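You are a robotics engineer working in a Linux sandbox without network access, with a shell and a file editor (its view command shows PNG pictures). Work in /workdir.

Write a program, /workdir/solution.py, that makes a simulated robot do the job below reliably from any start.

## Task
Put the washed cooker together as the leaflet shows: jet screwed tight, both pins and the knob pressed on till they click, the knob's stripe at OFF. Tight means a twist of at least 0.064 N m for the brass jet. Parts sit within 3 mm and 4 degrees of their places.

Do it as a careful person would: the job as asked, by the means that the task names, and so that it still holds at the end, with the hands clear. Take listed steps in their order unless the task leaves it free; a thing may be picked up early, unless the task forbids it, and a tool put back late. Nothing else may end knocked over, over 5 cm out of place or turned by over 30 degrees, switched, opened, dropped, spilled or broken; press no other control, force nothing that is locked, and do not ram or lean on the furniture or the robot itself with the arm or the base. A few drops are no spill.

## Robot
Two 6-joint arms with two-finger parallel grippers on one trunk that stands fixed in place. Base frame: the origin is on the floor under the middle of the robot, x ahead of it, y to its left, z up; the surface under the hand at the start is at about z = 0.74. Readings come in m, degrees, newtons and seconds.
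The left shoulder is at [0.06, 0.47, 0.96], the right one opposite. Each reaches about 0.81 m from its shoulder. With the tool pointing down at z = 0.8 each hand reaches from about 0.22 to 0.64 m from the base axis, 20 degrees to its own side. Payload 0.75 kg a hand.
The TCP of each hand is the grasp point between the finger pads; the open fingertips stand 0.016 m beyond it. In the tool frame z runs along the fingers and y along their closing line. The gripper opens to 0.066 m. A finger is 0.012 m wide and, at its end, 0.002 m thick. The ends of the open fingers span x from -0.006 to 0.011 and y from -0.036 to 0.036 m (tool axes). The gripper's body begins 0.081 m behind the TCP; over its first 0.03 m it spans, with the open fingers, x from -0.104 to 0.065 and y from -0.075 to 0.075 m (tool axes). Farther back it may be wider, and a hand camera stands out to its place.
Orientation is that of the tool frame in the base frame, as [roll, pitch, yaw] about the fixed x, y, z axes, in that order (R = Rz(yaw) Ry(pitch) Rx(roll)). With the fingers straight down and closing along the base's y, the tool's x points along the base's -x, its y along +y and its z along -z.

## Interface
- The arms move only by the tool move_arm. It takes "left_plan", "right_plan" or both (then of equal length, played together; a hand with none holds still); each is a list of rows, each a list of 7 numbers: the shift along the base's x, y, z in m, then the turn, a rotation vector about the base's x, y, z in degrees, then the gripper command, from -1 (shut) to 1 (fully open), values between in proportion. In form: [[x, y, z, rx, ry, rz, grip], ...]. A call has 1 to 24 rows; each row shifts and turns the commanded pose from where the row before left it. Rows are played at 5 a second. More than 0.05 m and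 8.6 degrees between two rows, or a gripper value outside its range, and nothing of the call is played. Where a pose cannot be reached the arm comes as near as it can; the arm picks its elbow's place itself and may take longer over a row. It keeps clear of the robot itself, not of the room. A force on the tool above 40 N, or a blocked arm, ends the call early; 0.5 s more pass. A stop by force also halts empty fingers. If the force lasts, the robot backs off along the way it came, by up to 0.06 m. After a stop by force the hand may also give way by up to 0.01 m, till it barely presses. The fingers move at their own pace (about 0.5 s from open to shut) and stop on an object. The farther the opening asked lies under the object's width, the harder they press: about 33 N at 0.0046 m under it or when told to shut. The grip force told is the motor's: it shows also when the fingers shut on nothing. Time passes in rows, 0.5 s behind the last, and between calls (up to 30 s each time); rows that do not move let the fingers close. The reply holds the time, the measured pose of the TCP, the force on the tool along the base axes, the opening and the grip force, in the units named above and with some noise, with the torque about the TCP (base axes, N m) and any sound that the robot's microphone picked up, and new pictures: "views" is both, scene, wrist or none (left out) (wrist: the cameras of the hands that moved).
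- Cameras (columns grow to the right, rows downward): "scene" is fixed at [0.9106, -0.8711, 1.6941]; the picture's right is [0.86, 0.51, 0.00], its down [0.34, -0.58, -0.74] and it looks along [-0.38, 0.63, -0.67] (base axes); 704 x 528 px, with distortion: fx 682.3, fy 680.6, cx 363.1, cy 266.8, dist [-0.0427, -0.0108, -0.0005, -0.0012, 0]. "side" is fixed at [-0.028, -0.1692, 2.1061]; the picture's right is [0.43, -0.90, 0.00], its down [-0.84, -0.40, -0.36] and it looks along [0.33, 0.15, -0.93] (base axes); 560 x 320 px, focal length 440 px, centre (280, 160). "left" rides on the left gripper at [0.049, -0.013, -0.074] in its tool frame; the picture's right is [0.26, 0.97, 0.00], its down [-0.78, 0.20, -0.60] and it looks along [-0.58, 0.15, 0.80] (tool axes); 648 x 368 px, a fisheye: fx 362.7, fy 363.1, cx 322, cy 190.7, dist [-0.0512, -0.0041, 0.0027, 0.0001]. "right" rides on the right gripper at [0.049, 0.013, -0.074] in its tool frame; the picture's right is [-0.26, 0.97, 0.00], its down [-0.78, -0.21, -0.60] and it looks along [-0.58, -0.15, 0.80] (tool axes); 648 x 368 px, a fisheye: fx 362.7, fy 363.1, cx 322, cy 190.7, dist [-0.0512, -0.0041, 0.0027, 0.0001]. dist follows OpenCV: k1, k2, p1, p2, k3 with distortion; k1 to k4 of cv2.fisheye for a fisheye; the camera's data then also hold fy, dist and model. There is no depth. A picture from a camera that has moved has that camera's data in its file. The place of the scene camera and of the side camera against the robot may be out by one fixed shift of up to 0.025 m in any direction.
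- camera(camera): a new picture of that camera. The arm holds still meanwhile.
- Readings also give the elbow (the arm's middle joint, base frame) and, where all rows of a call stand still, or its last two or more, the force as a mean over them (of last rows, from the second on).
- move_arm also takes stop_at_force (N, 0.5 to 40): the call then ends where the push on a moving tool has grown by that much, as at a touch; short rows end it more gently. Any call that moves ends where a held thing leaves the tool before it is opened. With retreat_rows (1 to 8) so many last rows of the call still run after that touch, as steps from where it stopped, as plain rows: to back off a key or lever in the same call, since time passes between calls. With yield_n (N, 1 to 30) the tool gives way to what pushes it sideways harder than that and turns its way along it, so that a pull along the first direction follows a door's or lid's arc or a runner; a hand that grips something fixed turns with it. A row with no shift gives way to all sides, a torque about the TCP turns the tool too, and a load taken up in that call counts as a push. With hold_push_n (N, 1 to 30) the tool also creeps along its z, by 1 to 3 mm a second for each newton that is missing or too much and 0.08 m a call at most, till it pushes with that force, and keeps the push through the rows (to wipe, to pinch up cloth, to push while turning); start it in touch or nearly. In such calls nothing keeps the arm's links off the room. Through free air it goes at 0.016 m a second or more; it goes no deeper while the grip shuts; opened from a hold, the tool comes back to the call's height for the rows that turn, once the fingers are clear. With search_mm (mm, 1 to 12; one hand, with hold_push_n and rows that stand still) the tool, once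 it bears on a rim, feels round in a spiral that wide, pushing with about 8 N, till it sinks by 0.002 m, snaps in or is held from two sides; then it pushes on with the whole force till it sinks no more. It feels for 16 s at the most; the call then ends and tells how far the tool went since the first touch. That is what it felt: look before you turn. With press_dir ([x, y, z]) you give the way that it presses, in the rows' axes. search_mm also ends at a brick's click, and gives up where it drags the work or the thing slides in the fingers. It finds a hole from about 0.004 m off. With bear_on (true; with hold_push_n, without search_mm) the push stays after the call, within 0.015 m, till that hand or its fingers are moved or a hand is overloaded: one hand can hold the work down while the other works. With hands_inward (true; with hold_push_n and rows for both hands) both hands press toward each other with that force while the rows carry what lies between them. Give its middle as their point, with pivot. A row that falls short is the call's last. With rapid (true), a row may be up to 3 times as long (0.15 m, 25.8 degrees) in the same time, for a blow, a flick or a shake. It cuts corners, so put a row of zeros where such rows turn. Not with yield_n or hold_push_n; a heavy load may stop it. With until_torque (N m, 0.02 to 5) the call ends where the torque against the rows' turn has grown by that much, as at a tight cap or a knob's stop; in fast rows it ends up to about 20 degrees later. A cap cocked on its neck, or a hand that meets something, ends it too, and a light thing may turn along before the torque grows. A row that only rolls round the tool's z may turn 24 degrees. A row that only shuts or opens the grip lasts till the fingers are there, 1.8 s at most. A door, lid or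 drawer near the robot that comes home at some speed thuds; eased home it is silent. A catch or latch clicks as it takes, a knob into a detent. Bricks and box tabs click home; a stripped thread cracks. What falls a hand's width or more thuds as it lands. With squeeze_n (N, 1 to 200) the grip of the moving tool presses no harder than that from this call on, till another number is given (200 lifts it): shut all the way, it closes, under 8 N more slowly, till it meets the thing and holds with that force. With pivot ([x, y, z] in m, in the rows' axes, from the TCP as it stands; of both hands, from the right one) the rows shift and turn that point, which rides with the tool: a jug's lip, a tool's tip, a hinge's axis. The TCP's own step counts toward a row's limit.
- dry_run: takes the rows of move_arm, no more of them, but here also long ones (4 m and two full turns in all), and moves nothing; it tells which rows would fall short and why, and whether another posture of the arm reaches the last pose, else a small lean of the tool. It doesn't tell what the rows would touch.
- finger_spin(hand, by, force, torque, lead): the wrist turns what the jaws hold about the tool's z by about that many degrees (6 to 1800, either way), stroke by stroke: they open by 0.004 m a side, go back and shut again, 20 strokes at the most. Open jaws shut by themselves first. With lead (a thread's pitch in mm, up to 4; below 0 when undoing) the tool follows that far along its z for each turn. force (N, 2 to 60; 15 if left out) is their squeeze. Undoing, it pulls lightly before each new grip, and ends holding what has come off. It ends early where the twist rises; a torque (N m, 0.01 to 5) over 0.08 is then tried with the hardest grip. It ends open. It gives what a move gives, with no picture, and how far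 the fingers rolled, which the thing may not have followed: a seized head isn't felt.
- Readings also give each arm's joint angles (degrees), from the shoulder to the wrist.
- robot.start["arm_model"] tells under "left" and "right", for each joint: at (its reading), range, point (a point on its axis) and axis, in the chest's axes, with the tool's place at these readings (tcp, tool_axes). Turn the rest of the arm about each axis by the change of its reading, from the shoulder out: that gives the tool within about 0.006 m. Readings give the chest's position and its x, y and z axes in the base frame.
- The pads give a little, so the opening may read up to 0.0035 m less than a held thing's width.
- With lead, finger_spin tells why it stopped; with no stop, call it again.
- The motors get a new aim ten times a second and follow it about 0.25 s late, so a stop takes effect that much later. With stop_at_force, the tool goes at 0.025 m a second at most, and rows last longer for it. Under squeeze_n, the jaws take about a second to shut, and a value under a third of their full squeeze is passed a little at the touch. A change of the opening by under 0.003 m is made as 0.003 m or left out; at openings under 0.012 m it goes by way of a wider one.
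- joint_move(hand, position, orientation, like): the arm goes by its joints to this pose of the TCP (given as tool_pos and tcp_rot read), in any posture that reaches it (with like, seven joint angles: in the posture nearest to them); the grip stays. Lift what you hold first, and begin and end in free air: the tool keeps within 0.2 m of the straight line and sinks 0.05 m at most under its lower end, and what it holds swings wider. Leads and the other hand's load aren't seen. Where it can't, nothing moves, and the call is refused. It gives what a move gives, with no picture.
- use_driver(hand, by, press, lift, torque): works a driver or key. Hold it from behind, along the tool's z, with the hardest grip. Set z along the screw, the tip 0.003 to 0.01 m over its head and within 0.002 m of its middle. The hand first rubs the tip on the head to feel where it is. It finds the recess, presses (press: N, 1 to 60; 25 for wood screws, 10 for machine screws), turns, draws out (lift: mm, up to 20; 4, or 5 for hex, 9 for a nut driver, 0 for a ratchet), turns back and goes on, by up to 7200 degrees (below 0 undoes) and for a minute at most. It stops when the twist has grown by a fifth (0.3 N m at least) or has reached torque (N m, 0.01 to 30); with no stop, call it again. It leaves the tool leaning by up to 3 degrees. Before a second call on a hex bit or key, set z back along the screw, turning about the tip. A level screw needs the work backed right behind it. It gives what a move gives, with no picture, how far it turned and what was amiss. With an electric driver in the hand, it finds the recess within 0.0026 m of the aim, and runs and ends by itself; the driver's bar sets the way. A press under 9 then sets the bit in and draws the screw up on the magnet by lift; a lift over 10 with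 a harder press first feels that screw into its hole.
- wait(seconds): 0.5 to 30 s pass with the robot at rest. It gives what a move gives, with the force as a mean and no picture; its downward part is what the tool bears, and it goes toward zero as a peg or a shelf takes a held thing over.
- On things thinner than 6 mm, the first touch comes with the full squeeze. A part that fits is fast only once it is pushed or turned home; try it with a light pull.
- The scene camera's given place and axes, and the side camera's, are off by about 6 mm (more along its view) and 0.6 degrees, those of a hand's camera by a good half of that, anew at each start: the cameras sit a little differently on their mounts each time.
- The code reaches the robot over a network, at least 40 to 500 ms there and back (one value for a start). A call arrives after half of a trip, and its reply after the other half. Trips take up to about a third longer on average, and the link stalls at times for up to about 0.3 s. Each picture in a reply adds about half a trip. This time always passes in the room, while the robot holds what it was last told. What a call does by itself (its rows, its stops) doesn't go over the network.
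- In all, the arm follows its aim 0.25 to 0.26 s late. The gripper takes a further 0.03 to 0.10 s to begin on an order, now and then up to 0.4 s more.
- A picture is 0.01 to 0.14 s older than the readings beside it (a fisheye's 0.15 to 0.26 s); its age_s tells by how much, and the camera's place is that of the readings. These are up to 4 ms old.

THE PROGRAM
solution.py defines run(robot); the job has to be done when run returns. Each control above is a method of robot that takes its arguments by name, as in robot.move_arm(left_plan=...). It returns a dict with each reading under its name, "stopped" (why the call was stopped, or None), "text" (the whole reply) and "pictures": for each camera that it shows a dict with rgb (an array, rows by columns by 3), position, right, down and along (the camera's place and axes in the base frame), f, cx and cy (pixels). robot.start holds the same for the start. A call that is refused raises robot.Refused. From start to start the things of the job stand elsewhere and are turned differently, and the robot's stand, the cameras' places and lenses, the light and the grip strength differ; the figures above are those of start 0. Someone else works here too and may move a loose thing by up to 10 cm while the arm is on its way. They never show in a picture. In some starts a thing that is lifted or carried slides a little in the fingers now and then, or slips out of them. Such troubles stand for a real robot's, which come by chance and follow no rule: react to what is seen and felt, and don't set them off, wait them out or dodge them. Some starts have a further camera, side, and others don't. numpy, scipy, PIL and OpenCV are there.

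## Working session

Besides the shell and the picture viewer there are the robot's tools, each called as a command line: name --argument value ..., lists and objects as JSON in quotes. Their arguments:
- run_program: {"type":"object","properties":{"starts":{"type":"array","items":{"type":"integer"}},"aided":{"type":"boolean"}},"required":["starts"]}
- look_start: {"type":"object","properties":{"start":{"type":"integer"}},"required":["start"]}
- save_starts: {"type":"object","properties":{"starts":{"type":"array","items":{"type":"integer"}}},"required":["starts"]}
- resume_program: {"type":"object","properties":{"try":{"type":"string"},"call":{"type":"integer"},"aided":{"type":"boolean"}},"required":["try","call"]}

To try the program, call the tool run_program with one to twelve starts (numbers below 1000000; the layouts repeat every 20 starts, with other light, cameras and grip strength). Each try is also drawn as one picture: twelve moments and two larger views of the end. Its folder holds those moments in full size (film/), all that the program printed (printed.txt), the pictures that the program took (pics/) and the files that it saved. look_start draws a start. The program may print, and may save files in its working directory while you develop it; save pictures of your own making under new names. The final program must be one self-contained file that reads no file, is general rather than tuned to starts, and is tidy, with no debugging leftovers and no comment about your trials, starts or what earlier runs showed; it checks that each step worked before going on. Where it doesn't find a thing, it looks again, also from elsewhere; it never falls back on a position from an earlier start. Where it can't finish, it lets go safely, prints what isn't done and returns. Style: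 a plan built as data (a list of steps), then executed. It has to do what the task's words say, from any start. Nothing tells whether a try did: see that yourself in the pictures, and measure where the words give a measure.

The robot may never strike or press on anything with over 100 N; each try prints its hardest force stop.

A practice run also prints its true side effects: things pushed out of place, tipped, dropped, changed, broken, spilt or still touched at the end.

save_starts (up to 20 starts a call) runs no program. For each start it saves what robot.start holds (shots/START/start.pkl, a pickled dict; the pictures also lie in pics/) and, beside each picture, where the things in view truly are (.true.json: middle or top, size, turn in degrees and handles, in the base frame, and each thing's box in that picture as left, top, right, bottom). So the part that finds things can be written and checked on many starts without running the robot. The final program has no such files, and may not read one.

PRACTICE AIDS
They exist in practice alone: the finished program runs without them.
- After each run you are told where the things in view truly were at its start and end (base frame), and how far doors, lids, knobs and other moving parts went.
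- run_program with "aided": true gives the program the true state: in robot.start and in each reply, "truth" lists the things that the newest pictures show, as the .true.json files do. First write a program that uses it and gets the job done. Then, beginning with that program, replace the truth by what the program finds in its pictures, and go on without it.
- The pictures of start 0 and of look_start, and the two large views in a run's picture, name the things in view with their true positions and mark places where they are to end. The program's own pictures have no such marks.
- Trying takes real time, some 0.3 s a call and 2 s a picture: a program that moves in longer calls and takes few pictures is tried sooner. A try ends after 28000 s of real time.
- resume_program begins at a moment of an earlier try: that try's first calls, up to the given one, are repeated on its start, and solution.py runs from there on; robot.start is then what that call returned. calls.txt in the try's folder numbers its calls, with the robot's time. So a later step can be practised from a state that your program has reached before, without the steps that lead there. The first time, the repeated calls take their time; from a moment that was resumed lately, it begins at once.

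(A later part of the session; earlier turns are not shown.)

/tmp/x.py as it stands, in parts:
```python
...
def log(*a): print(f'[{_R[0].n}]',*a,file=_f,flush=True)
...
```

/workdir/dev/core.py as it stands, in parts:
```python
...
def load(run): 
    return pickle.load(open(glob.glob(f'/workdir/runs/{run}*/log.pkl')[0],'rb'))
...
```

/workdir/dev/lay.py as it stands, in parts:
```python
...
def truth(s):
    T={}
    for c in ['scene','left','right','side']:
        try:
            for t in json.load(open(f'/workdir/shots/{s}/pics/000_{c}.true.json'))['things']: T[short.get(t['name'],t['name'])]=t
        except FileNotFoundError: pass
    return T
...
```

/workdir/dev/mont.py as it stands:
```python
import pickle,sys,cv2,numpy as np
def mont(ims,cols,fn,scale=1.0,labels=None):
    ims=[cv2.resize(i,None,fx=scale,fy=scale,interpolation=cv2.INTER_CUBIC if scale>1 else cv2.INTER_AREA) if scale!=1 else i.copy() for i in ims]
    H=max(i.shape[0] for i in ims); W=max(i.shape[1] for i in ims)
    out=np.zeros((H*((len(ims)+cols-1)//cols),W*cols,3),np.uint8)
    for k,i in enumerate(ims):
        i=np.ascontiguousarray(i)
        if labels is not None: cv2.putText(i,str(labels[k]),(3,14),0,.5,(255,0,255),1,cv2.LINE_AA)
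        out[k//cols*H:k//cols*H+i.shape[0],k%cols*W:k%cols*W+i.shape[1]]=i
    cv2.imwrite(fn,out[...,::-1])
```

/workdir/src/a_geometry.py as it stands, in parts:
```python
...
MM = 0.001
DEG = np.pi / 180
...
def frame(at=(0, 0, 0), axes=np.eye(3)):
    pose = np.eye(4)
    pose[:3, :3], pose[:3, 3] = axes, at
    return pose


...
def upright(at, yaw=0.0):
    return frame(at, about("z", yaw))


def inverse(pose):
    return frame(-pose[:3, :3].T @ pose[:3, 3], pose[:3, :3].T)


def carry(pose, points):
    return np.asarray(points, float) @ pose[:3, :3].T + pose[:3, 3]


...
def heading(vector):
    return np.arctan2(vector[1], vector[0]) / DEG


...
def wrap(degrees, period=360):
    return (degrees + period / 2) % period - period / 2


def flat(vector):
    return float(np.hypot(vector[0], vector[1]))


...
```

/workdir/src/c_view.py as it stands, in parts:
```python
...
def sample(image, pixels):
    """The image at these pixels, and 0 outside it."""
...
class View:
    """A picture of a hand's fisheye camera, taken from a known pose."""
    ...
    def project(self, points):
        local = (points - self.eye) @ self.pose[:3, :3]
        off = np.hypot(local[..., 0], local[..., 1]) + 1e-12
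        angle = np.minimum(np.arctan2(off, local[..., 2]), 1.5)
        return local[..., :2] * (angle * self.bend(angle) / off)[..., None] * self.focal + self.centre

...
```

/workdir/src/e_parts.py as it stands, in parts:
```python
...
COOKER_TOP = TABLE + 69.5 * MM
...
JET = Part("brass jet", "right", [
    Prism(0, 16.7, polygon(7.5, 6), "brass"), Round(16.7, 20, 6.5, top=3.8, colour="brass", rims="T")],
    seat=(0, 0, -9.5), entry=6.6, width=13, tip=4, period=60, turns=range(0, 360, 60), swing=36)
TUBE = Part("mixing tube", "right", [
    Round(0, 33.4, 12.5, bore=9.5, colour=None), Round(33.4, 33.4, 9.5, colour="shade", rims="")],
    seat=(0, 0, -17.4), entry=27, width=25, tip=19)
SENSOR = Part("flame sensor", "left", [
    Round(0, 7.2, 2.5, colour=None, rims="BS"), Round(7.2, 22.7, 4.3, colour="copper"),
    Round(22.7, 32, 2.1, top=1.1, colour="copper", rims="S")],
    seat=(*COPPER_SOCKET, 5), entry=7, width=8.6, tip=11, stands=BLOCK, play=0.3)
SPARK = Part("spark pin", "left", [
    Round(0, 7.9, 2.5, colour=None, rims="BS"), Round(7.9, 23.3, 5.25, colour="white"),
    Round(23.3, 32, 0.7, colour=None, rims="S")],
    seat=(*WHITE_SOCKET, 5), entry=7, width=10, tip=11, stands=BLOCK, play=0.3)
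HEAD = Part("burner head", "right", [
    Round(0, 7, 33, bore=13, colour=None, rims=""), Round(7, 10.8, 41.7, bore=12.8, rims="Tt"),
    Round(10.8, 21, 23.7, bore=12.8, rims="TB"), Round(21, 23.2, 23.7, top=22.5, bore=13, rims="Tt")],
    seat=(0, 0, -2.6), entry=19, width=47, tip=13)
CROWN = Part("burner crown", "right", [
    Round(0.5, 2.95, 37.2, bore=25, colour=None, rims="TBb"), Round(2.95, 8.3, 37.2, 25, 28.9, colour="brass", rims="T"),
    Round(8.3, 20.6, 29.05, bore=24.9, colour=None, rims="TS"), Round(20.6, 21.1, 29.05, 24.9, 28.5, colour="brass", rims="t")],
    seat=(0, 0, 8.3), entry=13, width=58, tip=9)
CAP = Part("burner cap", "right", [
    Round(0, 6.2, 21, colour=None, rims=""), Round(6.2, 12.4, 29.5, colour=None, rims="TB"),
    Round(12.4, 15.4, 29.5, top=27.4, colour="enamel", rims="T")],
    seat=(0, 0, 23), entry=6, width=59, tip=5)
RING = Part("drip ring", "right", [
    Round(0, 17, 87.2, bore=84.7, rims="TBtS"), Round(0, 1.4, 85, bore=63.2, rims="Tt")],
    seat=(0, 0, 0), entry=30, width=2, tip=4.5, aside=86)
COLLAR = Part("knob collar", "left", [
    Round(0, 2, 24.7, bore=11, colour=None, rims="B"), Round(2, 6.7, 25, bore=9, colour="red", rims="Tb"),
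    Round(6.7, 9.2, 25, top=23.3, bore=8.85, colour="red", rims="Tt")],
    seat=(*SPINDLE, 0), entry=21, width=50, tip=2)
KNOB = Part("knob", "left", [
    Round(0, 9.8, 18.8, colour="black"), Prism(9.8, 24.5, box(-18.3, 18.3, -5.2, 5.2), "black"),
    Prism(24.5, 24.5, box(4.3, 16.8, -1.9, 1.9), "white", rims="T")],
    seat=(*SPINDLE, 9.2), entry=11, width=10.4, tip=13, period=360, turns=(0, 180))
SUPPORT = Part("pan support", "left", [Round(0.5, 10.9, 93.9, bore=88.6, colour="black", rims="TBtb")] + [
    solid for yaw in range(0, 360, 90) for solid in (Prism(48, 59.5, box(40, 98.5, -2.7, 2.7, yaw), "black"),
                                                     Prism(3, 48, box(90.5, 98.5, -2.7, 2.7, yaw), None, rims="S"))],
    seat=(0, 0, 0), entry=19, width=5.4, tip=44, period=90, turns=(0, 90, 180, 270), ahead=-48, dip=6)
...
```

```bash
cd /workdir/runs; p() { echo "== $1"; awk -v a=$2 -v b=$3 '{n=substr($1,2)+0; if(n>=a&&n<=b) print}' $1/log.txt | cut -c1-200; }; p 037_start38 500 740
```

```text
== 037_start38
[501]   inspect [ 0.1 -0.4  1. ] [-0.9  0.4  0. ] 120/0.64 cooker 332/0.63 331/0. | T-seat [0.3 0.4 0.5] yaw 91 Ttilt 1
[501] STEP head 1382s
[504]   found right [ 351.1 -197.9  743.1] T-err [ 0.5 -1.6 -0.9] Ttilt 0 looks 1
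[504]   pick lean 27 azimuth 84 radial 43 facing 50 radial 51
[508]   settle 3 [-0.   0.3  0.6  0.1 -0.  -0.3]
[514]   sink [ 0.2  0.1  0.6 -0.2  0.1 -0.4] F [-1.7, -1.6, 3.5] 208/0.69 377/0.61
[521]   held [ 0.5 -0.  -0.5 -0.   0.6  0. ] 130/0.52 30/0.10 26/0.09 21 open 46.9 T-err [-0.2 -1.8  0.3] Ttilt 1
[524]   held [ 0.8  0.1 -0.4 -0.1  0.8  0. ] 144/0.59 32/0.11 43/0.15 21 open 46.6 T-err [-0.6 -1.4  1.4] Ttilt 0
[524]   see_cooker True [ 0.9 -0.6  0.   0.   0.   0.1] 139/0.62
[529]   settle 5 [ 0.6  0.3  0.7  0.   0.2 -0.1]
[536]   sink [-0.2  0.3  2.5  0.2  0.1 -0.6] F [3.0, 3.4, 8.8] T-seat [ 0.4 -0.7  0.1] yaw -117 Ttilt 3
[536]   before let go [-0.2  0.5  2.5] push 0.0
[539]   left T-seat [ 0.4 -0.7  0.1] yaw -117 Ttilt 3 -> T-seat [0.3 0.3 0.1] yaw -117 Ttilt 0
[545]   inspect [-0.6  0.5  0.1] [0.4 0.3 0. ] 325/0.60 cooker 246/0.55 199/0. | T-seat [0.3 0.3 0.1] yaw -117 Ttilt 0
[545] STEP crown 1501s
[548]   found right [ 350.7 -299.7  742.6] T-err [ 0.1 -0.6 -1.4] Ttilt 0 looks 1
[548]   pick lean 27 azimuth -12 radial 30 facing 38 radial 51
[555]   settle 6 [-0.8  0.3 -0.9 -0.1  0.4 -0. ]
[561]   sink [ 0.  -1.  -0.5 -0.3  1.2 -0.3] F [-2.7, -2.0, 3.7] 200/0.80 354/0.62
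[568]   held [-1.2 -0.2  0.4 -0.1 -1.   0. ] 160/0.66 1 open 56.4 T-err [-0.1 -1.8  2. ] Ttilt 2
[569]    HEARD pop
[571]   held [ 3.   0.5  2.8 -1.   2.7  2.1] 74/0.30 86/0.34 100/0.40 21 open 56.4 T-err [-0.6  0.4  0.3] Ttilt 1
[571]   see_cooker True [-1.  -0.1  0.   0.   0.   0.2] 133/0.54
[577]   settle 6 [-0.5  0.3 -1.1 -0.2  0.1 -0. ]
[582]   sink [ 1.3  0.6  2.   0.2 -0.3 -0.3] F [6.3, 8.0, 2.8] T-seat [ 0.4 -0.7  0.2] yaw -37 Ttilt 3
[582]   before let go [ 1.1 -0.7  2. ] push 0.0
[585]   left T-seat [ 0.4 -0.7  0.2] yaw -37 Ttilt 3 -> T-seat [ 0.4 -1.7  0.2] yaw -36 Ttilt 0
[591]   inspect [ 0.6 -0.9 -0.4] [ 0.1  0.2 -0. ] 395/0.73 cooker 322/0.53 233/0. | T-seat [ 0.4 -1.7  0.2] yaw -36 Ttilt 0
[591] STEP cap 1665s
[594]   found right [ 402.9 -384.9  743. ] T-err [-0.1  0.2 -1. ] Ttilt 0 looks 1
[594]   pick lean 27 azimuth 60 radial 14 facing 51 radial 51
[598]   settle 3 [-0.4 -0.2 -0.4  0.   0.1 -0.3]
[604]   sink [-0.9  0.9 -1.5 -0.2  0.5  0.2] F [-4.4, 0.0, 3.4] 91/0.64 165/0.52
[611]   held [ 0.  -0.2 -0.5 -0.3  0.2  0.1] 104/0.71 1 open 57.6 T-err [-1.5  0.5 -0.5] Ttilt 1
[614]   held [ 0.6 -0.1 -0.4  0.   2.7 -0. ] 89/0.62 54/0.35 52/0.34 21 open 57.6 T-err [-0.3  0.4  1.4] Ttilt 3
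[614]   see_cooker True [ 0.5  0.5  0.   0.   0.  -0.2] 152/0.43
[619]   settle 5 [-0.   0.4 -0.9  0.   0.1  0.1]
[622]   sink [ 1.4 -0.   1.5  0.4 -0.4 -0.4] F [1.9, 1.5, 2.4] T-seat [ 0.4 -0.7 -0.5] yaw -99 Ttilt 4
[622]   before let go [ 0.7 -1.1  1.6] push 0.0
[625]   left T-seat [ 0.4 -0.7 -0.5] yaw -99 Ttilt 4 -> T-seat [-0.6 -0.7  0.5] yaw -99 Ttilt 0
[631]   inspect [-0.7  0.6  0.3] [ 0.7  1.  -0. ] 224/0.72 cooker 237/0.54 180/0. | T-seat [-0.6 -0.7  0.5] yaw -99 Ttilt 0
[631] STEP ring 1839s
[634]   found right [ 522.  -248.5  742.7] T-err [ 1.5  0.1 -1.3] Ttilt 0 looks 1
[634]   pick lean 12 azimuth 36 radial 26 facing 110 radial 51
[637]   settle 2 [-0.6  0.5  1.4  0.1 -0.  -0.2]
[643]   sink [ 1.   0.7  1.6  0.3 -0.4 -0.2] F [-6.2, -4.2, 5.3] 56/0.55 206/0.61
[650]   held [-2.8 -0.4 -0.1 -0.2  2.1 -1.7] 26/0.43 10/0.14 19/0.30 21 open 2.0 T-err [-0.1 -2.2  1. ] Ttilt 1
[653]   held [-0.7  0.4  0.1 -0.2 -0.4 -0.1] 40/0.65 1 open 2.0 T-err [-0.8 -0.7  7.4] Ttilt 4
[653]   see_cooker True [ 1.1 -0.2  0.   0.   0.  -0.3] 317/0.63
[656]   settle 3 [ 0.7  0.1 -0.  -0.  -0.1  0.1]
[665]   sink [ 0.3  0.3  1.   0.5 -0.2  0.2] F [2.3, 1.7, 7.1] T-seat [ 1.4 -0.6 -0.5] yaw -11 Ttilt 3
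[665]   before let go [0.4 0.3 1.6] push 0.0
[668]   left T-seat [ 1.4 -0.6 -0.5] yaw -11 Ttilt 3 -> T-seat [ 1.3  0.4 -0.5] yaw -10 Ttilt 3
[674]   inspect [1.9 0.3 3.7] [-3.1  1.4 -0. ] 281/0.59 cooker 432/0.61 397/0. | T-seat [ 1.3  0.4 -0.5] yaw -10 Ttilt 3
[674]   RECOVER  the drip ring sits askew 
[680]   found right [484.1  51.  812.2] T-err [1.9 1.4 3.2] Ttilt 3 looks 1
[680]   pick lean 15 azimuth 110 radial 51 facing 98 radial 51
[683]   settle 2 [-0.4  0.2  0.4  0.   0.2  0. ]
[684]   RECOVER  the drip ring has been moved 
[735]   RECOVER  the drip ring is not to be seen 
[738] FAILED ring the drip ring could not be fitted
[738] STEP collar 2096s
```

```bash
cd /workdir/dev; cat > /tmp/v.py <<'EOF'
import pickle,cv2,numpy as np,sys
def sheet(items,out,cols=3,scale=0.8):
    ims=[]
    for run,n in items:
        L=pickle.load(open(f'/workdir/runs/{run}/log.pkl','rb'))
        e=min(L,key=lambda e:abs(e['n']-n)); im=cv2.cvtColor(np.ascontiguousarray(e['pic']['rgb']),cv2.COLOR_RGB2BGR)
        im=cv2.resize(im,None,fx=scale,fy=scale,interpolation=cv2.INTER_AREA); cv2.putText(im,f"{run[-7:]} {e['n']} {e['tag']}",(4,14),0,0.45,(0,0,255),1); ims.append(im)
    while len(ims)%cols: ims.append(ims[0]*0)
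    cv2.imwrite(out,np.vstack([np.hstack(ims[i:i+cols]) for i in range(0,len(ims),cols)]))
EOF
cp /tmp/v.py /workdir/dev/sh.py; python3 - <<'EOF'
from sh import *
sheet([('037_start38',n) for n in (568,571,588,591,671,674)]+[('037_start25',n) for n in (652,665)]+[('037_start30',n) for n in (672,)],'/workdir/tmp/a.png')
EOF
cd ../runs;  p() { echo "== $1"; awk -v a=$2 -v b=$3 '{n=substr($1,2)+0; if(n>=a&&n<=b) print}' $1/log.txt | cut -c1-200; }; p 037_start25 625 653; grep -E "survey|STEP knob" 037_start30/log.txt | cut -c1-150
```

```text
== 037_start25
[626]   held [ 0.  -0.3  0.1 -0.1 -0.1  0. ] 52/0.74 1 open 1.2 T-err [0.  1.5 2.2] Ttilt 1
[626]   see_cooker True [ 0.3  0.1  0.   0.   0.  -0.3] 271/0.70
[633]   settle 7 [ 1.5  1.6 11.   0.1 -0.3  0.1]
[634]   sink [ 1.7  2.1 50.8  0.1 -0.2  0.2] F [5.4, 7.0, -1.8] T-seat [ 1.3  0.  43.5] yaw 63 Ttilt 1
[639]   held [ 0.8  0.5  5.1 -0.6  1.3  0.1] 38/0.52 22/0.22 58/0.74 21 open 1.2 T-err [-0.5  1.6  4.4] Ttilt 2
[639]   see_cooker True [-0.4  0.1  0.   0.   0.  -0.1] 290/0.69
[646]   settle 7 [ 1.9  1.5 12.1  0.1 -0.1  0.1]
[647]   sink [ 1.5  1.4 52.4 -0.1  0.1  0.2] F [-3.7, -3.8, -4.1] T-seat [ 1.3  1.  50.5] yaw 63 Ttilt 1
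[652]   held [ 0.  -0.2  0.1 -0.  -0.1  0. ] 59/0.76 1 open 1.2 T-err [0.3 1.  2.8] Ttilt 1
[652]   see_cooker True [ 0.2 -0.   0.   0.   0.  -0.1] 285/0.68
[44]   survey supp (array([470.6, 340.8, 742.7]), 'T-err [ 0.   0.5 -1.3] yaw -0 Ttilt 0')
[44]   survey collar (array([295.8, 425.6, 743.7]), 'T-err [-0.2  0.4 -0.3] Ttilt 0')
[44]   survey knob (array([600.7, 318.7, 743.7]), 'T-err [326.1 -25.3  -0.3] yaw 101 Ttilt 0')
[44]   survey sensor (array([299.5, 282.1, 749. ]), 'T-err [-0.5 -0.1 -0. ] Ttilt 0')
[44]   survey spark (array([300.6, 241.6, 749. ]), 'T-err [ 0.3 -0.6 -0. ] Ttilt 0')
[86]   survey ring (array([ 484. , -243.1,  743.4]), 'T-err [ 0.5 -0.6 -0.6] Ttilt 0')
[86]   survey head (array([ 315.1, -193.6,  745. ]), 'T-err [2.1 0.5 1. ] Ttilt 0')
[86]   survey crown (array([ 314.7, -295.7,  741.2]), 'T-err [ 0.8  0.4 -2.8] Ttilt 0')
[86]   survey cap (array([ 369.7, -380.7,  743.6]), 'T-err [ 2.9 -0.  -0.4] Ttilt 0')
[86]   survey tube (array([ 533. , -382.7,  743.8]), 'T-err [ 1.3 -1.6 -0.2] Ttilt 0')
[86]   survey jet (array([ 455.2, -382.4,  743.9]), 'T-err [ 3.4 -0.6 -0.1] yaw -2 Ttilt 0')
[663] STEP knob 1639s
```

View /workdir/tmp/a.png

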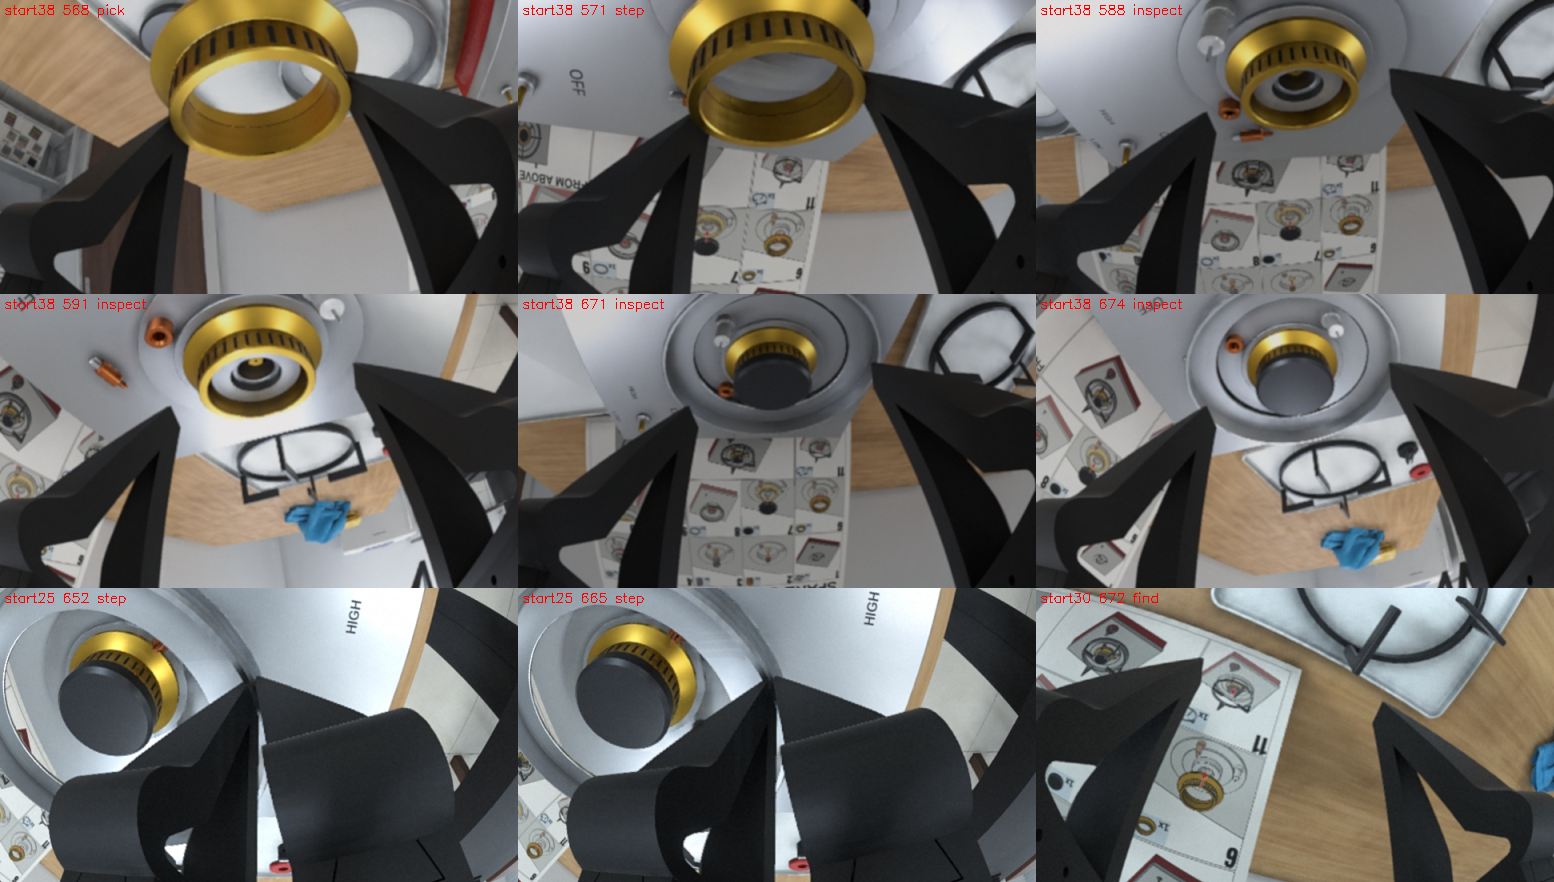

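```bash
cd /workdir; cat src/*.py > dev/core.py; cd dev; cat > /tmp/v.py <<'EOF'
import pickle,numpy as np
from core import *
np.set_printoptions(suppress=True,precision=0,linewidth=250)
for s in (20,21,24,25,26,27,28,29,30,31,32,38):
    L=pickle.load(open(f'/workdir/runs/037_start{s}/log.pkl','rb'))
    calls=[float(l.split()[1]) for l in open(f'/workdir/runs/037_start{s}/calls.txt') if l.split()[0].isdigit()]
    out='';last=None
    for e in L:
        if e['part'] and e['part'] in e['truth']:
            t=e['truth'][e['part']]; z=(t['centre'][2]-(e['tool']@e['held'])[2,3])*1e3 if 0 else (t['centre'][2]-e['tool'][2,3])*1e3
            if last!=e['part']: out+=f" |{e['part']}"; z0=z; t0=calls[min(e['n'],len(calls))-1]
            else: out+=f" {z-z0:.0f}" + (f"({calls[min(e['n'],len(calls))-1]-t0:.0f}s)" if abs(z-z0)>2.5 else '')
            last=e['part']
        else: last=None
    print(s,out)
EOF
python3 - < /tmp/v.py
```

```text
20  |jet 1 |tube 3(6s) |sensor -0 |spark 0 |head 1 |crown 1 |cap 2 2 |ring 4(5s) |collar 1 |knob 1 |knob -1 |supp 0
21  |jet -1 |tube -0 |sensor -1 |spark -1 0 |head -1 |crown -0 |cap 0 |ring -0 |collar -1 |knob -1 |knob -1 |supp -0
24  |jet 2 |tube 2 |sensor -1 |spark -0 |head -3(5s) -30(33s) |head -1 |crown 2 |cap 1 |ring -1 |collar -2 0 -1 -0 -1 -1 |knob 0 |knob -1 |supp 1
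25  |jet -0 |tube -5(6s) |sensor -0 |spark -1 |head -0 |crown -1 |cap 0 |ring -7(5s) -5(34s) -11(62s) -10(91s) -16(119s) |collar 0 |knob 1 |supp -16(8s) -16(13s) -15(19s)
26  |jet -1 |tube -1 |sensor -0 |spark 0 |head -1 |crown -0 |cap -1 |ring -1 |collar -2 -2 |knob -0 |knob 0 |supp -1
27  |jet 0 |tube 0 |sensor -1 |spark -1 -0 |head -2 0 |crown 1 |cap 1 |ring 3(5s) |collar -2 |knob -1 |knob -1 |supp -1
28  |jet 0 |tube 1 |sensor -0 |spark -1 |head -0 |crown 0 |cap 0 |ring 2 |collar -2 -2 |knob -3(5s) |knob -5(4s) |supp -5(5s)
29  |jet -1 |jet |tube -1 -1 -1 |sensor 1 1 2 3(74s) |spark 1 |head -0 |crown 0 |cap -1 |ring 1 |collar 2 1 |knob 0 |knob 0 |supp 1
30  |jet 2 |tube 2 |sensor -1 |spark -1 |head 1 |crown 0 |cap 1 |ring -2 |collar -3(7s) |supp -1
31  |jet -0 |tube -1 |sensor 0 -0 |spark -1 |head 0 |crown 1 |cap 1 1 |ring -2 |collar -1 |knob -1 |supp 2
32  |jet 1 |tube 1 |sensor -0 |spark -1 -1 |head -2 |crown 1 |cap 1 |ring 2 |collar -0 |knob -1 |supp -1
38  |jet -0 -1 -0 -0 -1 |tube 0 |sensor 1 |spark -0 |head -1 |crown -4(7s) |cap -1 |ring -3(6s) |collar 0 |collar -0 |knob -0 0 -0 -6(27s) -5(66s) -9(72s) |supp -2 -4(42s) -1 0 -3(164s) -1
```

```bash
cd /workdir/dev; python3 - <<'EOF'
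from lay import *
for s in (5,17):
    T=truth(s); print(s,T['tube'],T['trayR']['centre'],T['trayR']['size'],T['body']['centre'])
import cv2
a=cv2.imread('/workdir/shots/17/pics/000_scene.png'); b=cv2.imread('/workdir/shots/17/pics/000_right.png')
b=cv2.resize(b,None,fx=528/368,fy=528/368)
cv2.imwrite('/workdir/tmp/a.png',np.hstack([a,b]))
EOF
grep -h "relay" ../runs/037_*/log.txt | cut -c1-150; grep -h "pick lean" ../runs/037_start2[01]/log.txt | cut -c1-100
```

```text
5 {'name': 'mixing tube', 'centre': [0.752, -0.431, 0.757], 'size': [0.025, 0.025, 0.034], 'yaw': 168.0, 'tilt': 0, 'foot_top_z': [0.74, 0.774], 'box': [239, 280, 248, 289]} [0.51, -0.33, 0.747] [0.28, 0.33, 0.014] [0.51, -0.02, 0.785]
17 {'name': 'mixing tube', 'centre': [0.66, -0.437, 0.752], 'size': [0.025, 0.025, 0.034], 'yaw': 84.0, 'tilt': 90, 'foot_top_z': [0.734, 0.77], 'box': [334, 39, 344, 51]} [0.46, -0.33, 0.747] [0.28, 0.33, 0.014] [0.471, -0.024, 0.785]
[838]   relay ((np.float64(18.03290177296581), 0, 0, 0), array([-135.,    0.,    0.]), 60, 'right') limit inf 19s
[658]   relay ((np.float64(20.7158524169879), 0, 0, 0), array([-135.,    0.,    0.]), 60, 'right') limit inf 33s
[683]   relay None limit 46.537967002577915 59s
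[800]   relay ((np.float64(20.97461985827074), 0, 0, 0), array([-135.,    0.,    0.]), 60, 'right') limit inf 27s
[766]   relay None limit 56.72810886856122 45s
[806]   relay ((np.float64(13.401027475022095), 6, 0, 0), array([-135.,    0.,    0.]), -30, 'right') limit inf 19s
[610]   relay None limit 61.04512835232007 66s
[664]   relay ((np.float64(28.05904559198425), 0, 180, 180), array([-135.,    0.,    0.]), 60, 'right') limit inf 34s
[724]   relay None limit 51.27326559164083 42s
[768]   relay ((np.float64(22.79076756086824), 0, 0, 0), array([-135.,    0.,    0.]), 60, 'right') limit inf 45s
[600]   relay None limit 46.690979174885 46s
[652]   relay ((np.float64(22.75051464469897), 0, 0, 0), array([-135.,    0.,    0.]), 60, 'right') limit inf 27s
[743]   relay None limit 57.53777837859151 71s
[801]   relay ((np.float64(23.908983929772624), 0, 0, 0), array([-135.,    0.,    0.]), 60, 'right') limit inf 20s
[745]   relay ((np.float64(31.320480685809308), 3, 288, 216), array([-80., 105.,   0.]), 0, 'right') limit inf 32s
[825]   relay ((np.float64(38.32786037816523), 3, 180, 180), array([-80., 105.,   0.]), -30, 'right') limit inf 9s
[92]   pick lean 42 azimuth 60 radial 12 facing 48 radial 48
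[403]   pick lean 33 azimuth 0 radial 10 facing 46 radial 48
[454]   pick lean 18 azimuth -60 radial -32 facing -53 radial -50
[503]   pick lean 6 azimuth -36 radial -37 facing -41 radial -45
[609]   pick lean 33 azimuth 72 radial 39 facing 46 radial 48
[655]   pick lean 33 azimuth -24 radial 28 facing 46 radial 48
[699]   pick lean 33 azimuth 60 radial 14 facing 47 radial 48
[748]   pick lean 24 azimuth 60 radial 25 facing 83 radial 48
[795]   pick lean 12 azimuth -48 radial -11 facing -65 radial -59
[838]   pick lean 0 azimuth -34 radial -23 facing 55 radial -59
[874]   pick lean 12 azimuth 59 radial 58 facing -2 radial 53
[921]   pick lean 21 azimuth -1 radial -17 facing -5 radial -45
[92]   pick lean 36 azimuth -62 radial 10 facing 47 radial 47
[236]   pick lean 30 azimuth 12 radial 8 facing 48 radial 47
[284]   pick lean 18 azimuth 0 radial -33 facing -49 radial -49
[330]   pick lean 6 azimuth -36 radial -37 facing -49 radial -44
[444]   pick lean 30 azimuth 72 radial 38 facing 47 radial 47
[486]   pick lean 30 azimuth -24 radial 26 facing 47 radial 47
[527]   pick lean 30 azimuth -60 radial 12 facing 48 radial 47
[568]   pick lean 15 azimuth 60 radial 23 facing 96 radial 47
[618]   pick lean 15 azimuth -60 radial -11 facing -61 radial -59
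[658]   pick lean 0 azimuth 2 radial -23 facing 59 radial -59
[692]   pick lean 6 azimuth 58 radial 56 facing 0 radial 50
[739]   pick lean 21 azimuth 13 radial -14 facing -1 radial -45
```

View /workdir/tmp/a.png

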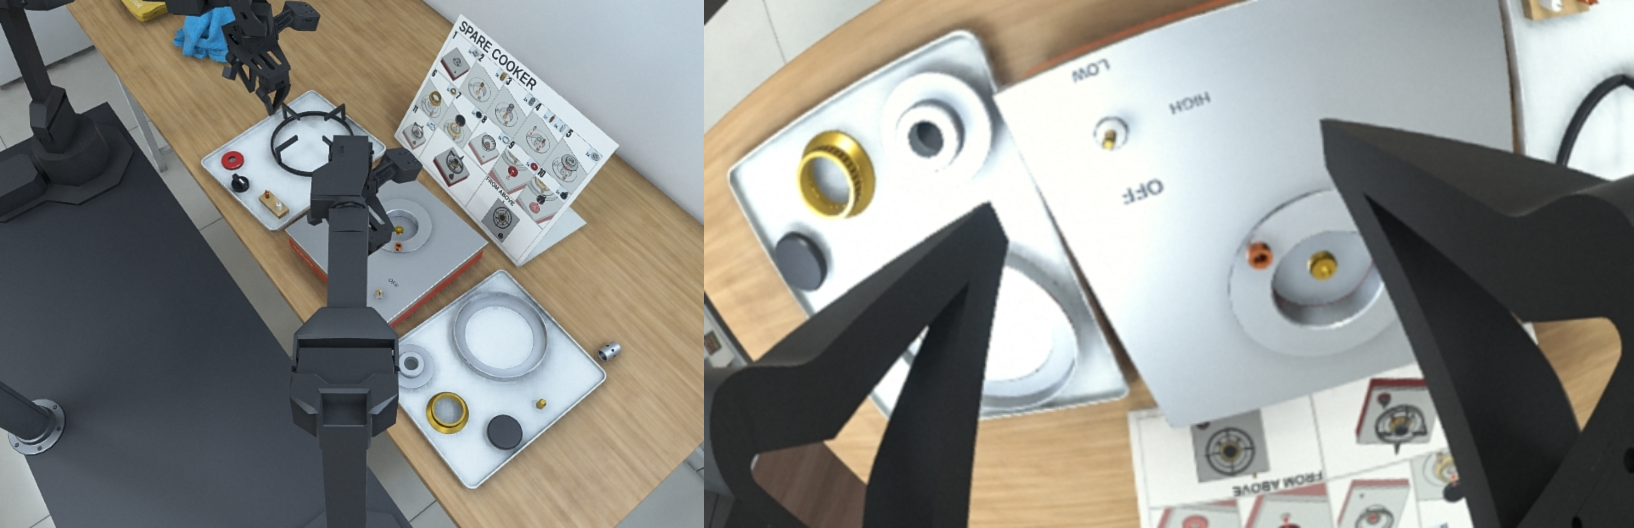

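```bash
cd /workdir/runs; awk '/STEP collar/,/STEP knob/' 037_start24/log.txt | grep -v see_cooker | cut -c1-150 | head -30; echo; for s in 20 21 26 27 28 29 30 31 32; do awk '/STEP collar/,/STEP knob/' 037_start$s/log.txt | grep -E "sink.*T-seat" | cut -c1-130 | sed "s/^/$s /"; done
```

```text
[676] STEP collar 1817s
[680]   find_cooker left [ 0.1 -1.2  0.   0.   0.   0.2]
[683]   found left [391.6 413.5 743.9] T-err [-1.6  1.1 -0.1] Ttilt 0 looks 1
[683]   relay None limit 46.537967002577915 59s
[683]   pick lean 15 azimuth -72 radial -10 facing -58 radial -60
[686]   settle 2 [ 0.5  0.4  1.  -0.   0.  -0.1]
[691]   sink [ 0.5 -0.5 -0.4 -0.3 -0.4 -0.2] F [0.8, 0.5, 5.1] 184/0.80 357/0.79
[698]   held [ 0.4  0.2  0.1 -0.1 -0.   0. ] 177/0.77 1 open 48.2 T-err [-2.   0.7 -0.3] Ttilt 0
[701]   held [ 0.1 -0.  -0.2  0.1  0.3 -0. ] 193/0.83 1 open 48.2 T-err [0.5 0.6 1.6] Ttilt 1
[708]   settle 7 [-1.2 -0.8 -0.7  0.1 -0.  -0.1]
[715]   sink [ 0.7 -2.2  4.2 -0.3 -0.1 -0.3] F [1.0, -1.9, 5.4] T-seat [ 0.2 -0.1  2.5] yaw 169 Ttilt 4
[720]   held [ 0.8  0.1 -0.5 -0.6  8.6  0.3] 185/0.82 1 open 48.2 T-err [-0.3 -0.9  5. ] Ttilt 8
[723]   settle 3 [ 0.3  0.2 -0.6  0.1  0.  -0.1]
[730]   sink [ 0.5 -0.8  4.8 -0.7 -0.4  0.3] F [-0.4, 0.6, 12.1] T-seat [ 0.2 -0.1  4.5] yaw 165 Ttilt 1
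[735]   held [-0.4 -0.   0.5  0.2  1.2 -0.1] 187/0.84 1 open 47.2 T-err [-0.3 -0.6  1.1] Ttilt 1
[739]   settle 4 [ 0.5  0.2 -0.3 -0.1 -0.2  0. ]
[746]   sink [ 0.6 -0.2  5.6 -0.5 -0.4  0. ] F [-0.6, 3.2, 12.2] T-seat [ 1.1 -1.1  5.5] yaw 165 Ttilt 1
[751]   held [-0.1  0.   0.2  0.1  0.5 -0.1] 190/0.86 1 open 47.2 T-err [ 0.1 -0.2 -0. ] Ttilt 0
[752]   settle 1 [ 0.   0.6 -0.7  0.   0.1 -0.1]
[759]   sink [-0.5 -1.2  4.8 -0.6 -0.4  0.1] F [-0.8, 0.2, 11.8] T-seat [ 0.2 -0.1  4.5] yaw 165 Ttilt 1
[764]   held [-0.1  0.   0.1 -0.   0.2  0. ] 191/0.86 1 open 47.2 T-err [ 0.3 -0.1  0.4] Ttilt 1
[765]   settle 1 [ 0.3 -0.1  0.1 -0.1  0.2  0.2]
[772]   sink [ 0.9 -0.2  4.  -0.6 -0.5  0.2] F [0.3, 1.3, 12.3] T-seat [-0.8 -0.   3.5] yaw 165 Ttilt 1
[774]   RECOVER  the knob collar does not go down 
[779]   held [-0.   0.   0.1 -0.  -0.   0. ] 192/0.87 1 open 47.2 T-err [ 0.7 -1.1  0.8] Ttilt 1
[781]   settle 2 [-0.1 -0.3 -0.6 -0.1 -0.1  0.1]
[788]   sink [ 0.2 -0.2  0.7 -0.5 -0.1  0.1] F [-0.5, 1.1, 6.6] T-seat [0.2 0.9 0.5] yaw 165 Ttilt 1
[788]   before let go [0.1 0.  0.7] push 0.0
[791]   left T-seat [0.2 0.9 0.5] yaw 165 Ttilt 1 -> T-seat [-0.8  1.   0.5] yaw 165 Ttilt 0
[797]   inspect [-0.  -0.   0.1] [-0.4  0.6 -0. ] 368/0.87 cooker 249/0.56 251/0. | T-seat [-0.8  1.   0.5] yaw 165 Ttilt 0

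20 [826]   sink [ 0.6 -0.3 -0.1  0.1  0.   0.2] F [0.6, -0.5, 8.1] T-seat [-0.2 -0.3  0.5] yaw -13 Ttilt 0
21 [646]   sink [-0.2 -1.2  1.2 -0.1 -0.   0. ] F [-0.1, -1.9, 5.1] T-seat [0.3 0.3 0.5] yaw 1 Ttilt 1
26 [639]   sink [ 0.9 -1.9  5.1 -0.7 -0.5  0.2] F [4.7, -7.6, 4.7] T-seat [ 1.7 -0.9  5.5] yaw -105 Ttilt 0
26 [652]   sink [ 0.1 -1.1  0.7  0.2 -0.3 -0.5] F [-3.6, 6.9, 4.2] T-seat [0.7 0.1 0.5] yaw -106 Ttilt 1
27 [756]   sink [-0.3 -0.3  0.7  0.1 -0.1  0.1] F [-0.9, 3.3, 2.4] T-seat [ 0.8 -0.3  0.5] yaw -107 Ttilt 0
28 [627]   sink [ 0.9 -2.6 10.6 -0.6 -0.3 -0.1] F [-2.1, 5.1, 1.1] T-seat [ 2.4 -2.1  8.5] yaw 17 Ttilt 1
28 [640]   sink [ 0.2 -0.7  1.8 -0.5 -0.3 -0.1] F [-0.9, 3.0, 6.3] T-seat [ 0.2 -0.2  0.5] yaw 18 Ttilt 1
29 [774]   sink [ 0.9 -2.7  4.3 -1.1 -0.7  0. ] F [4.9, -12.4, 2.7] T-seat [ 0.9 -2.3  1.5] yaw -117 Ttilt 6
29 [789]   sink [ 0.4  0.2  0.1 -0.5 -0.2  0.3] F [-1.9, 4.4, 5.0] T-seat [-0.3  1.7  0.5] yaw -117 Ttilt 2
30 [654]   sink [-0.2 -1.1  1.6 -0.1  0.   0.1] F [-1.1, 3.7, 5.4] T-seat [0.2 0.9 0.5] yaw 35 Ttilt 0
31 [938]   sink [ 0.2  0.3  0.5 -0.3 -0.3  0.2] F [-0.6, 3.5, 6.9] T-seat [ 0.2 -0.2  0.5] yaw 24 Ttilt 0
32 [831]   sink [ 0.4 -0.2  1.5 -0.3 -0.1  0.4] F [0.1, -0.5, 7.8] T-seat [0.3 0.3 0.5] yaw 92 Ttilt 1
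```

```bash
cd /workdir/dev; python3 - <<'EOF'
from sh import *
import pickle
L=pickle.load(open('/workdir/runs/037_start30/log.pkl','rb'))
ns=[e['n'] for e in L if e['tag']=='survey' and e['side']=='left'][:8]
print(ns)
sheet([('037_start30',n) for n in ns[:6]],'/workdir/tmp/a.png',3,0.75)
EOF
```

```text
[35, 38, 41, 44, 675, 678, 681, 684]
```

View /workdir/tmp/a.png

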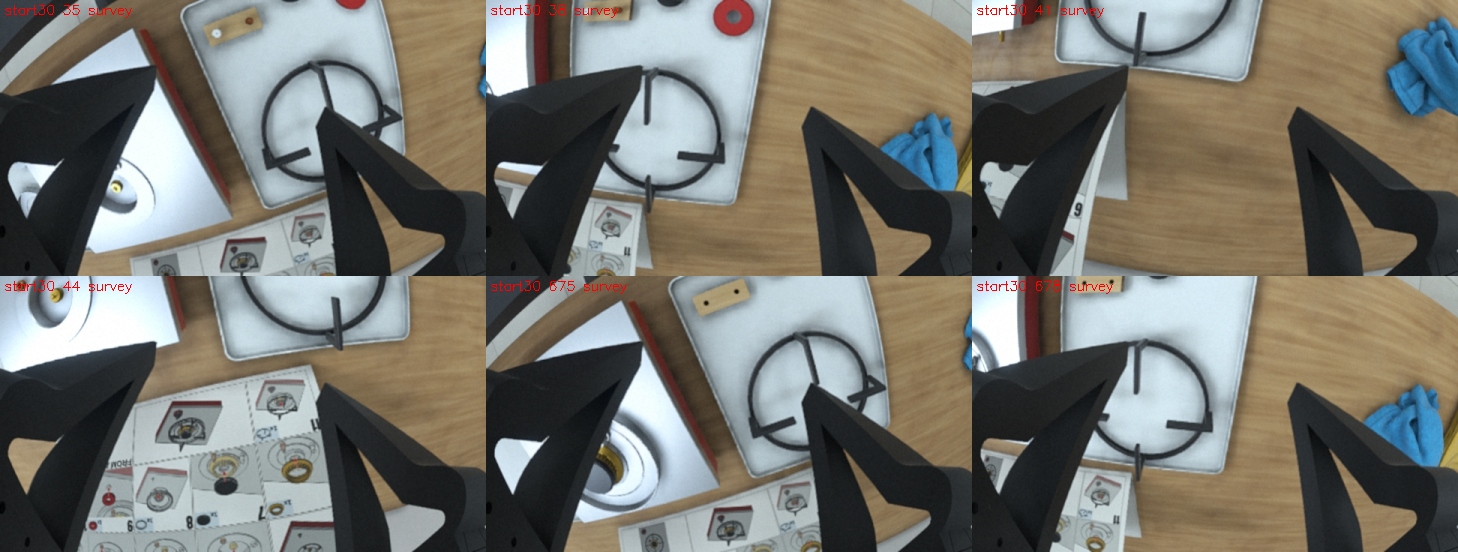

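```bash
cd /workdir/dev; cat > verdict.py <<'EOF'
import pickle,glob,sys,numpy as np
from core import *
NAME={'jet':JET,'tube':TUBE,'sensor':SENSOR,'spark':SPARK,'head':HEAD,'crown':CROWN,'cap':CAP,'ring':RING,'collar':COLLAR,'knob':KNOB,'supp':SUPPORT}
def verdict(pat):
    for d in sorted(glob.glob(f'/workdir/runs/{pat}*')):
        try: L=pickle.load(open(d+'/log.pkl','rb')); T=L[-1]['truth']; b=T['body']
        except Exception: print(d[-12:],'no log'); continue
        C=upright([*b['centre'][:2],COOKER_TOP],b['yaw']+90)@frame([24.7*MM,0,0]); o=''
        for n,p in NAME.items():
            if n not in T: continue
            t=T[n]; q=(carry(inverse(C),[*t['centre'][:2],t['foot_top_z'][0]])-p.seat)*1e3; y=wrap(t['yaw']-b['yaw'],p.period) if n in('knob','supp') else 0
            bad=flat(q)>3 or abs(q[2])>2.5 or t['tilt']>3 or abs(y)>3
            if bad or n in('sensor','spark','knob','supp'): o+=f" {n}{'!' if bad else ''} {flat(q):.0f}/{q[2]:.0f}/t{t['tilt']}"+(f'/y{y:.0f}' if n in('knob','supp') else '')
        print(d.split('/')[-1],o)
EOF
python3 -c "
from verdict import *
verdict('037')"; grep -h "held.*open [0-3]\.[0-9] " ../runs/03*/log.txt | sed 's/.*open \([0-9.]*\).*/\1/' | sort -n | uniq -c | head -4
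python3 - <<'EOF'
import pickle,cv2,numpy as np
from core import *
ims=[]
for s in (20,21,24,26):
    L=pickle.load(open(f'/workdir/runs/037_start{s}/log.pkl','rb'))
    for e in [e for e in L if e['step']=='tube' and e['tag'] in('pick',)][:2]:
        v=View(e['pic'],e['pose']); pose=e['tool']@e['held'] if e['part'] else e['places']['tube']
        a=np.radians(np.arange(-90,90,1.))+heading(carry(inverse(pose),v.eye))*DEG; z=np.arange(-2,36,0.2)[::-1]
        P=np.stack(np.broadcast_arrays(12.5*np.cos(a)[None],12.5*np.sin(a)[None],z[:,None]),-1)*MM
        ims.append(sample(v.image,v.project(carry(pose,P))))
cv2.imwrite('/workdir/tmp/a.png',np.hstack(ims)[...,::-1])
EOF
```

```text
037_start20  sensor 0/-1/t1 spark 1/0/t0 knob 1/0/t0/y-3 supp 2/1/t0/y-1
037_start21  sensor 1/-1/t2 spark 0/0/t0 knob 1/0/t0/y-2 supp 2/1/t0/y-1
037_start24  sensor! 1/0/t5 spark 1/0/t0 cap! 3/0/t0 knob 1/0/t0/y-1 supp 2/1/t0/y0
037_start25  sensor 1/0/t1 spark 1/1/t2 ring! 22/4/t0 knob! 86/-9/t0/y-30 supp! 97/-32/t60/y-11
037_start26  sensor 1/-1/t3 spark 0/0/t2 knob 1/0/t0/y0 supp! 3/1/t0/y-1
037_start27  sensor 1/1/t0 spark 1/0/t0 knob 1/0/t0/y0 supp 2/1/t0/y0
037_start28  sensor 1/1/t1 spark 1/0/t1 knob 1/0/t0/y-1 supp 3/1/t0/y0
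037_start29  sensor 0/-1/t0 spark 1/0/t1 knob 2/0/t0/y-1 supp 3/1/t0/y-2
037_start30  sensor 0/-1/t1 spark 1/0/t0 knob! 405/-75/t0/y-112 supp 2/1/t0/y0
037_start31  sensor! 1/-1/t5 spark 1/0/t0 knob 0/0/t0/y1 supp 1/1/t0/y-1
037_start32  sensor 0/1/t1 spark 0/0/t0 knob 1/0/t0/y0 supp 2/1/t0/y0
037_start38  sensor! 42/-5/t90 spark 1/0/t2 ring! 5/-0/t3 knob! 202/-9/t0/y-31 supp! 5/1/t0/y0
      2 1.0
      8 1.1
     10 1.2
      6 1.3[ WARN:0@0.455] global loadsave.cpp:1063 imwrite_ Unsupported depth image for selected encoder is fallbacked to CV_8U.
```

View /workdir/tmp/a.png

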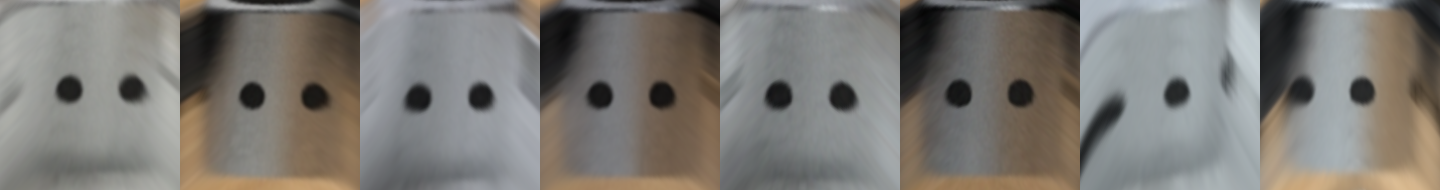

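```bash
cd /workdir/dev; python3 - <<'EOF'
from verdict import *
np.set_printoptions(precision=1,suppress=True,linewidth=200)
R={n:[] for n in NAME}
for s in (20,21,24,26,27,28,29,30,31,32):
    L=pickle.load(open(f'/workdir/runs/037_start{s}/log.pkl','rb')); T=L[-1]['truth']; b=T['body']
    C=upright([*b['centre'][:2],COOKER_TOP],b['yaw']+90)@frame([24.7*MM,0,0])
    for n,p in NAME.items():
        t=T[n]; q=(carry(inverse(C),[*t['centre'][:2],t['foot_top_z'][0]])-p.seat)*1e3
        if flat(q)<9: R[n].append(q)
    o='';last=None
    for e in L:
        if 'sensor' in e['fitted']:
            k=(e['truth']['sensor']['tilt'],e['truth']['spark']['tilt'] if 'spark' in e['fitted'] else '-')
            if k!=last: o+=f" {e['step']}:{k[0]},{k[1]}"
            last=k
    print(s,o)
for n in R: print(n,np.mean(R[n],0),np.std(R[n],0))
print(np.array(R['supp'])[:,:2].T); print(np.array(R['ring'])[:,:2].T); print(np.array(R['cap'])[:,:2].T)
EOF
cd ../runs; for s in 21 26; do awk '/STEP supp/,/END/' 037_start$s/log.txt | tail -9| cut -c1-160; done
```

```text
20  spark:1,- sensorS:1,9 sensorS:1,8 sparkS:1,1 head:1,2 head:1,1 cap:1,0
21  spark:3,- spark:2,- sensorS:2,1 ring:2,0
24  spark:2,- sensorS:2,1 sensorS:1,1 sparkS:1,0 ring:7,0 collar:6,0 knob:5,0
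26  spark:2,- sensorS:2,1 sensorS:1,1 head:6,1 crown:5,2 crown:4,3 knob:3,2
27  spark:6,- spark:5,- sensorS:5,0 sensorS:1,0 knob:0,0
28  spark:7,- spark:6,- sensorS:6,4 sensorS:2,4 sparkS:2,1 crown:1,1
29  spark:4,- spark:3,- sensorS:3,4 sensorS:1,4 sparkS:1,2 knob:1,1 supp:0,1
30  spark:4,- sensorS:4,1 sensorS:1,1 sparkS:1,0
31  spark:5,- spark:4,- sensorS:4,6 sensorS:2,5 sparkS:2,3 sparkS:2,1 head:7,1 crown:6,1 collar:5,1 supp:5,0
32  spark:7,- spark:6,- spark:5,- sensorS:5,1 sensorS:3,1 sensorS:1,1 sparkS:1,0
jet [ 0.3 -0.1  0. ] [0.  0.3 0. ]
tube [ 0.1 -0.3 -0.1] [0.4 0.4 0. ]
sensor [0.2 0.  0.2] [0.5 0.6 0.9]
spark [0.3 0.1 0.5] [0.5 0.4 0. ]
head [ 0.  -0.6  0.1] [0.8 0.6 0. ]
crown [ 0.1 -1.   0.2] [1. 1. 0.]
cap [ 0.  -1.2  0.5] [1.2 1.4 0. ]
ring [ 0.4 -0.5  0.5] [0.7 0.7 0. ]
collar [-0.1  0.3  0.5] [0.5 0.5 0. ]
knob [0.1 0.6 0.3] [0.7 0.7 0. ]
supp [ 1.3 -1.5  0.5] [0.9 0.8 0. ]
[[ 0.4  1.3  0.2  0.2  1.4  2.4  2.4  1.3  0.4  2.3]
 [-1.7 -2.  -1.9 -3.4 -1.6 -1.1 -1.6 -0.9 -1.2  0. ]]
[[ 0.4 -0.7 -0.7  0.3  1.4  1.4  1.4  0.3  0.4  0.3]
 [-0.7 -1.   0.2 -1.4 -0.6 -1.2 -0.6  0.1 -0.3  1. ]]
[[ 0.3 -0.7 -1.8 -0.7  0.4  2.3  0.5  0.3 -1.5  1.3]
 [ 0.3 -2.  -2.8 -2.4 -1.7  0.9 -2.7 -0.9 -1.4  1. ]]
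[756]   held [-0.8 -0.3 -0.9  0.4 -0.3  0.4] 225/0.75 1 open 5.4 T-err [-3.9  1.   2.8] yaw 0 Ttilt 1
[759]   held [ 0.1 -0.1 -0.1  0.1  0.1 -0. ] 215/0.72 1 open 5.4 T-err [-0.7  1.8  3. ] yaw 1 Ttilt 1
[759]   see_cooker True [-0.7  0.6  0.   0.   0.  -0.5] 335/0.51
[762]   settle 3 [0.4 0.4 0.8 0.1 0.1 0.1]
[766]   sink [ 1.6 -1.5  1.3 -0.4 -0.8  0.1] F [6.0, -8.6, 3.5] T-seat [ 1.3 -2.   0.5] yaw 89 Ttilt 0
[766]   before let go [3.  0.4 2. ] push 0.0
[769]   left T-seat [ 1.3 -2.   0.5] yaw 89 Ttilt 0 -> T-seat [ 1.3 -2.   0.5] yaw 89 Ttilt 0
[775]   inspect [ 1.5 -0.7  0.1] [-0.6  0.1 -0.4] 668/0.72 cooker 597/0.65 501/0. | T-seat [ 1.3 -2.   0.5] yaw 89 Ttilt 0
[777] END 1986s
[769]   held [-1.2 -0.5 -0.8  0.3 -0.5  0.2] 234/0.75 1 open 5.6 T-err [-2.   1.1  1.6] yaw 0 Ttilt 1
[772]   held [-0.2 -0.1 -0.3  0.1 -0.1 -0.2] 218/0.70 1 open 5.6 T-err [-0.9  1.2  3.8] yaw 0 Ttilt 1
[772]   see_cooker True [ 0.  -0.6  0.   0.   0.  -0.1] 426/0.58
[774]   settle 2 [-0.6 -0.2 -1.4  0.   0.1  0.3]
[778]   sink [ 0.4 -1.9  0.8 -0.1  0.1 -0.2] F [-10.0, 8.1, 0.2] T-seat [ 0.2 -3.4  0.5] yaw -91 Ttilt 0
[778]   before let go [ 1.6 -1.3  0.9] push 0.0
[781]   left T-seat [ 0.2 -3.4  0.5] yaw -91 Ttilt 0 -> T-seat [ 0.2 -3.4  0.5] yaw -91 Ttilt 0
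[787]   inspect [ 0.3 -1.9 -0.1] [-0.4  0.2 -0.6] 671/0.73 cooker 619/0.69 518/0. | T-seat [ 0.2 -3.4  0.5] yaw -91 Ttilt 0
[789] END 2144s
```

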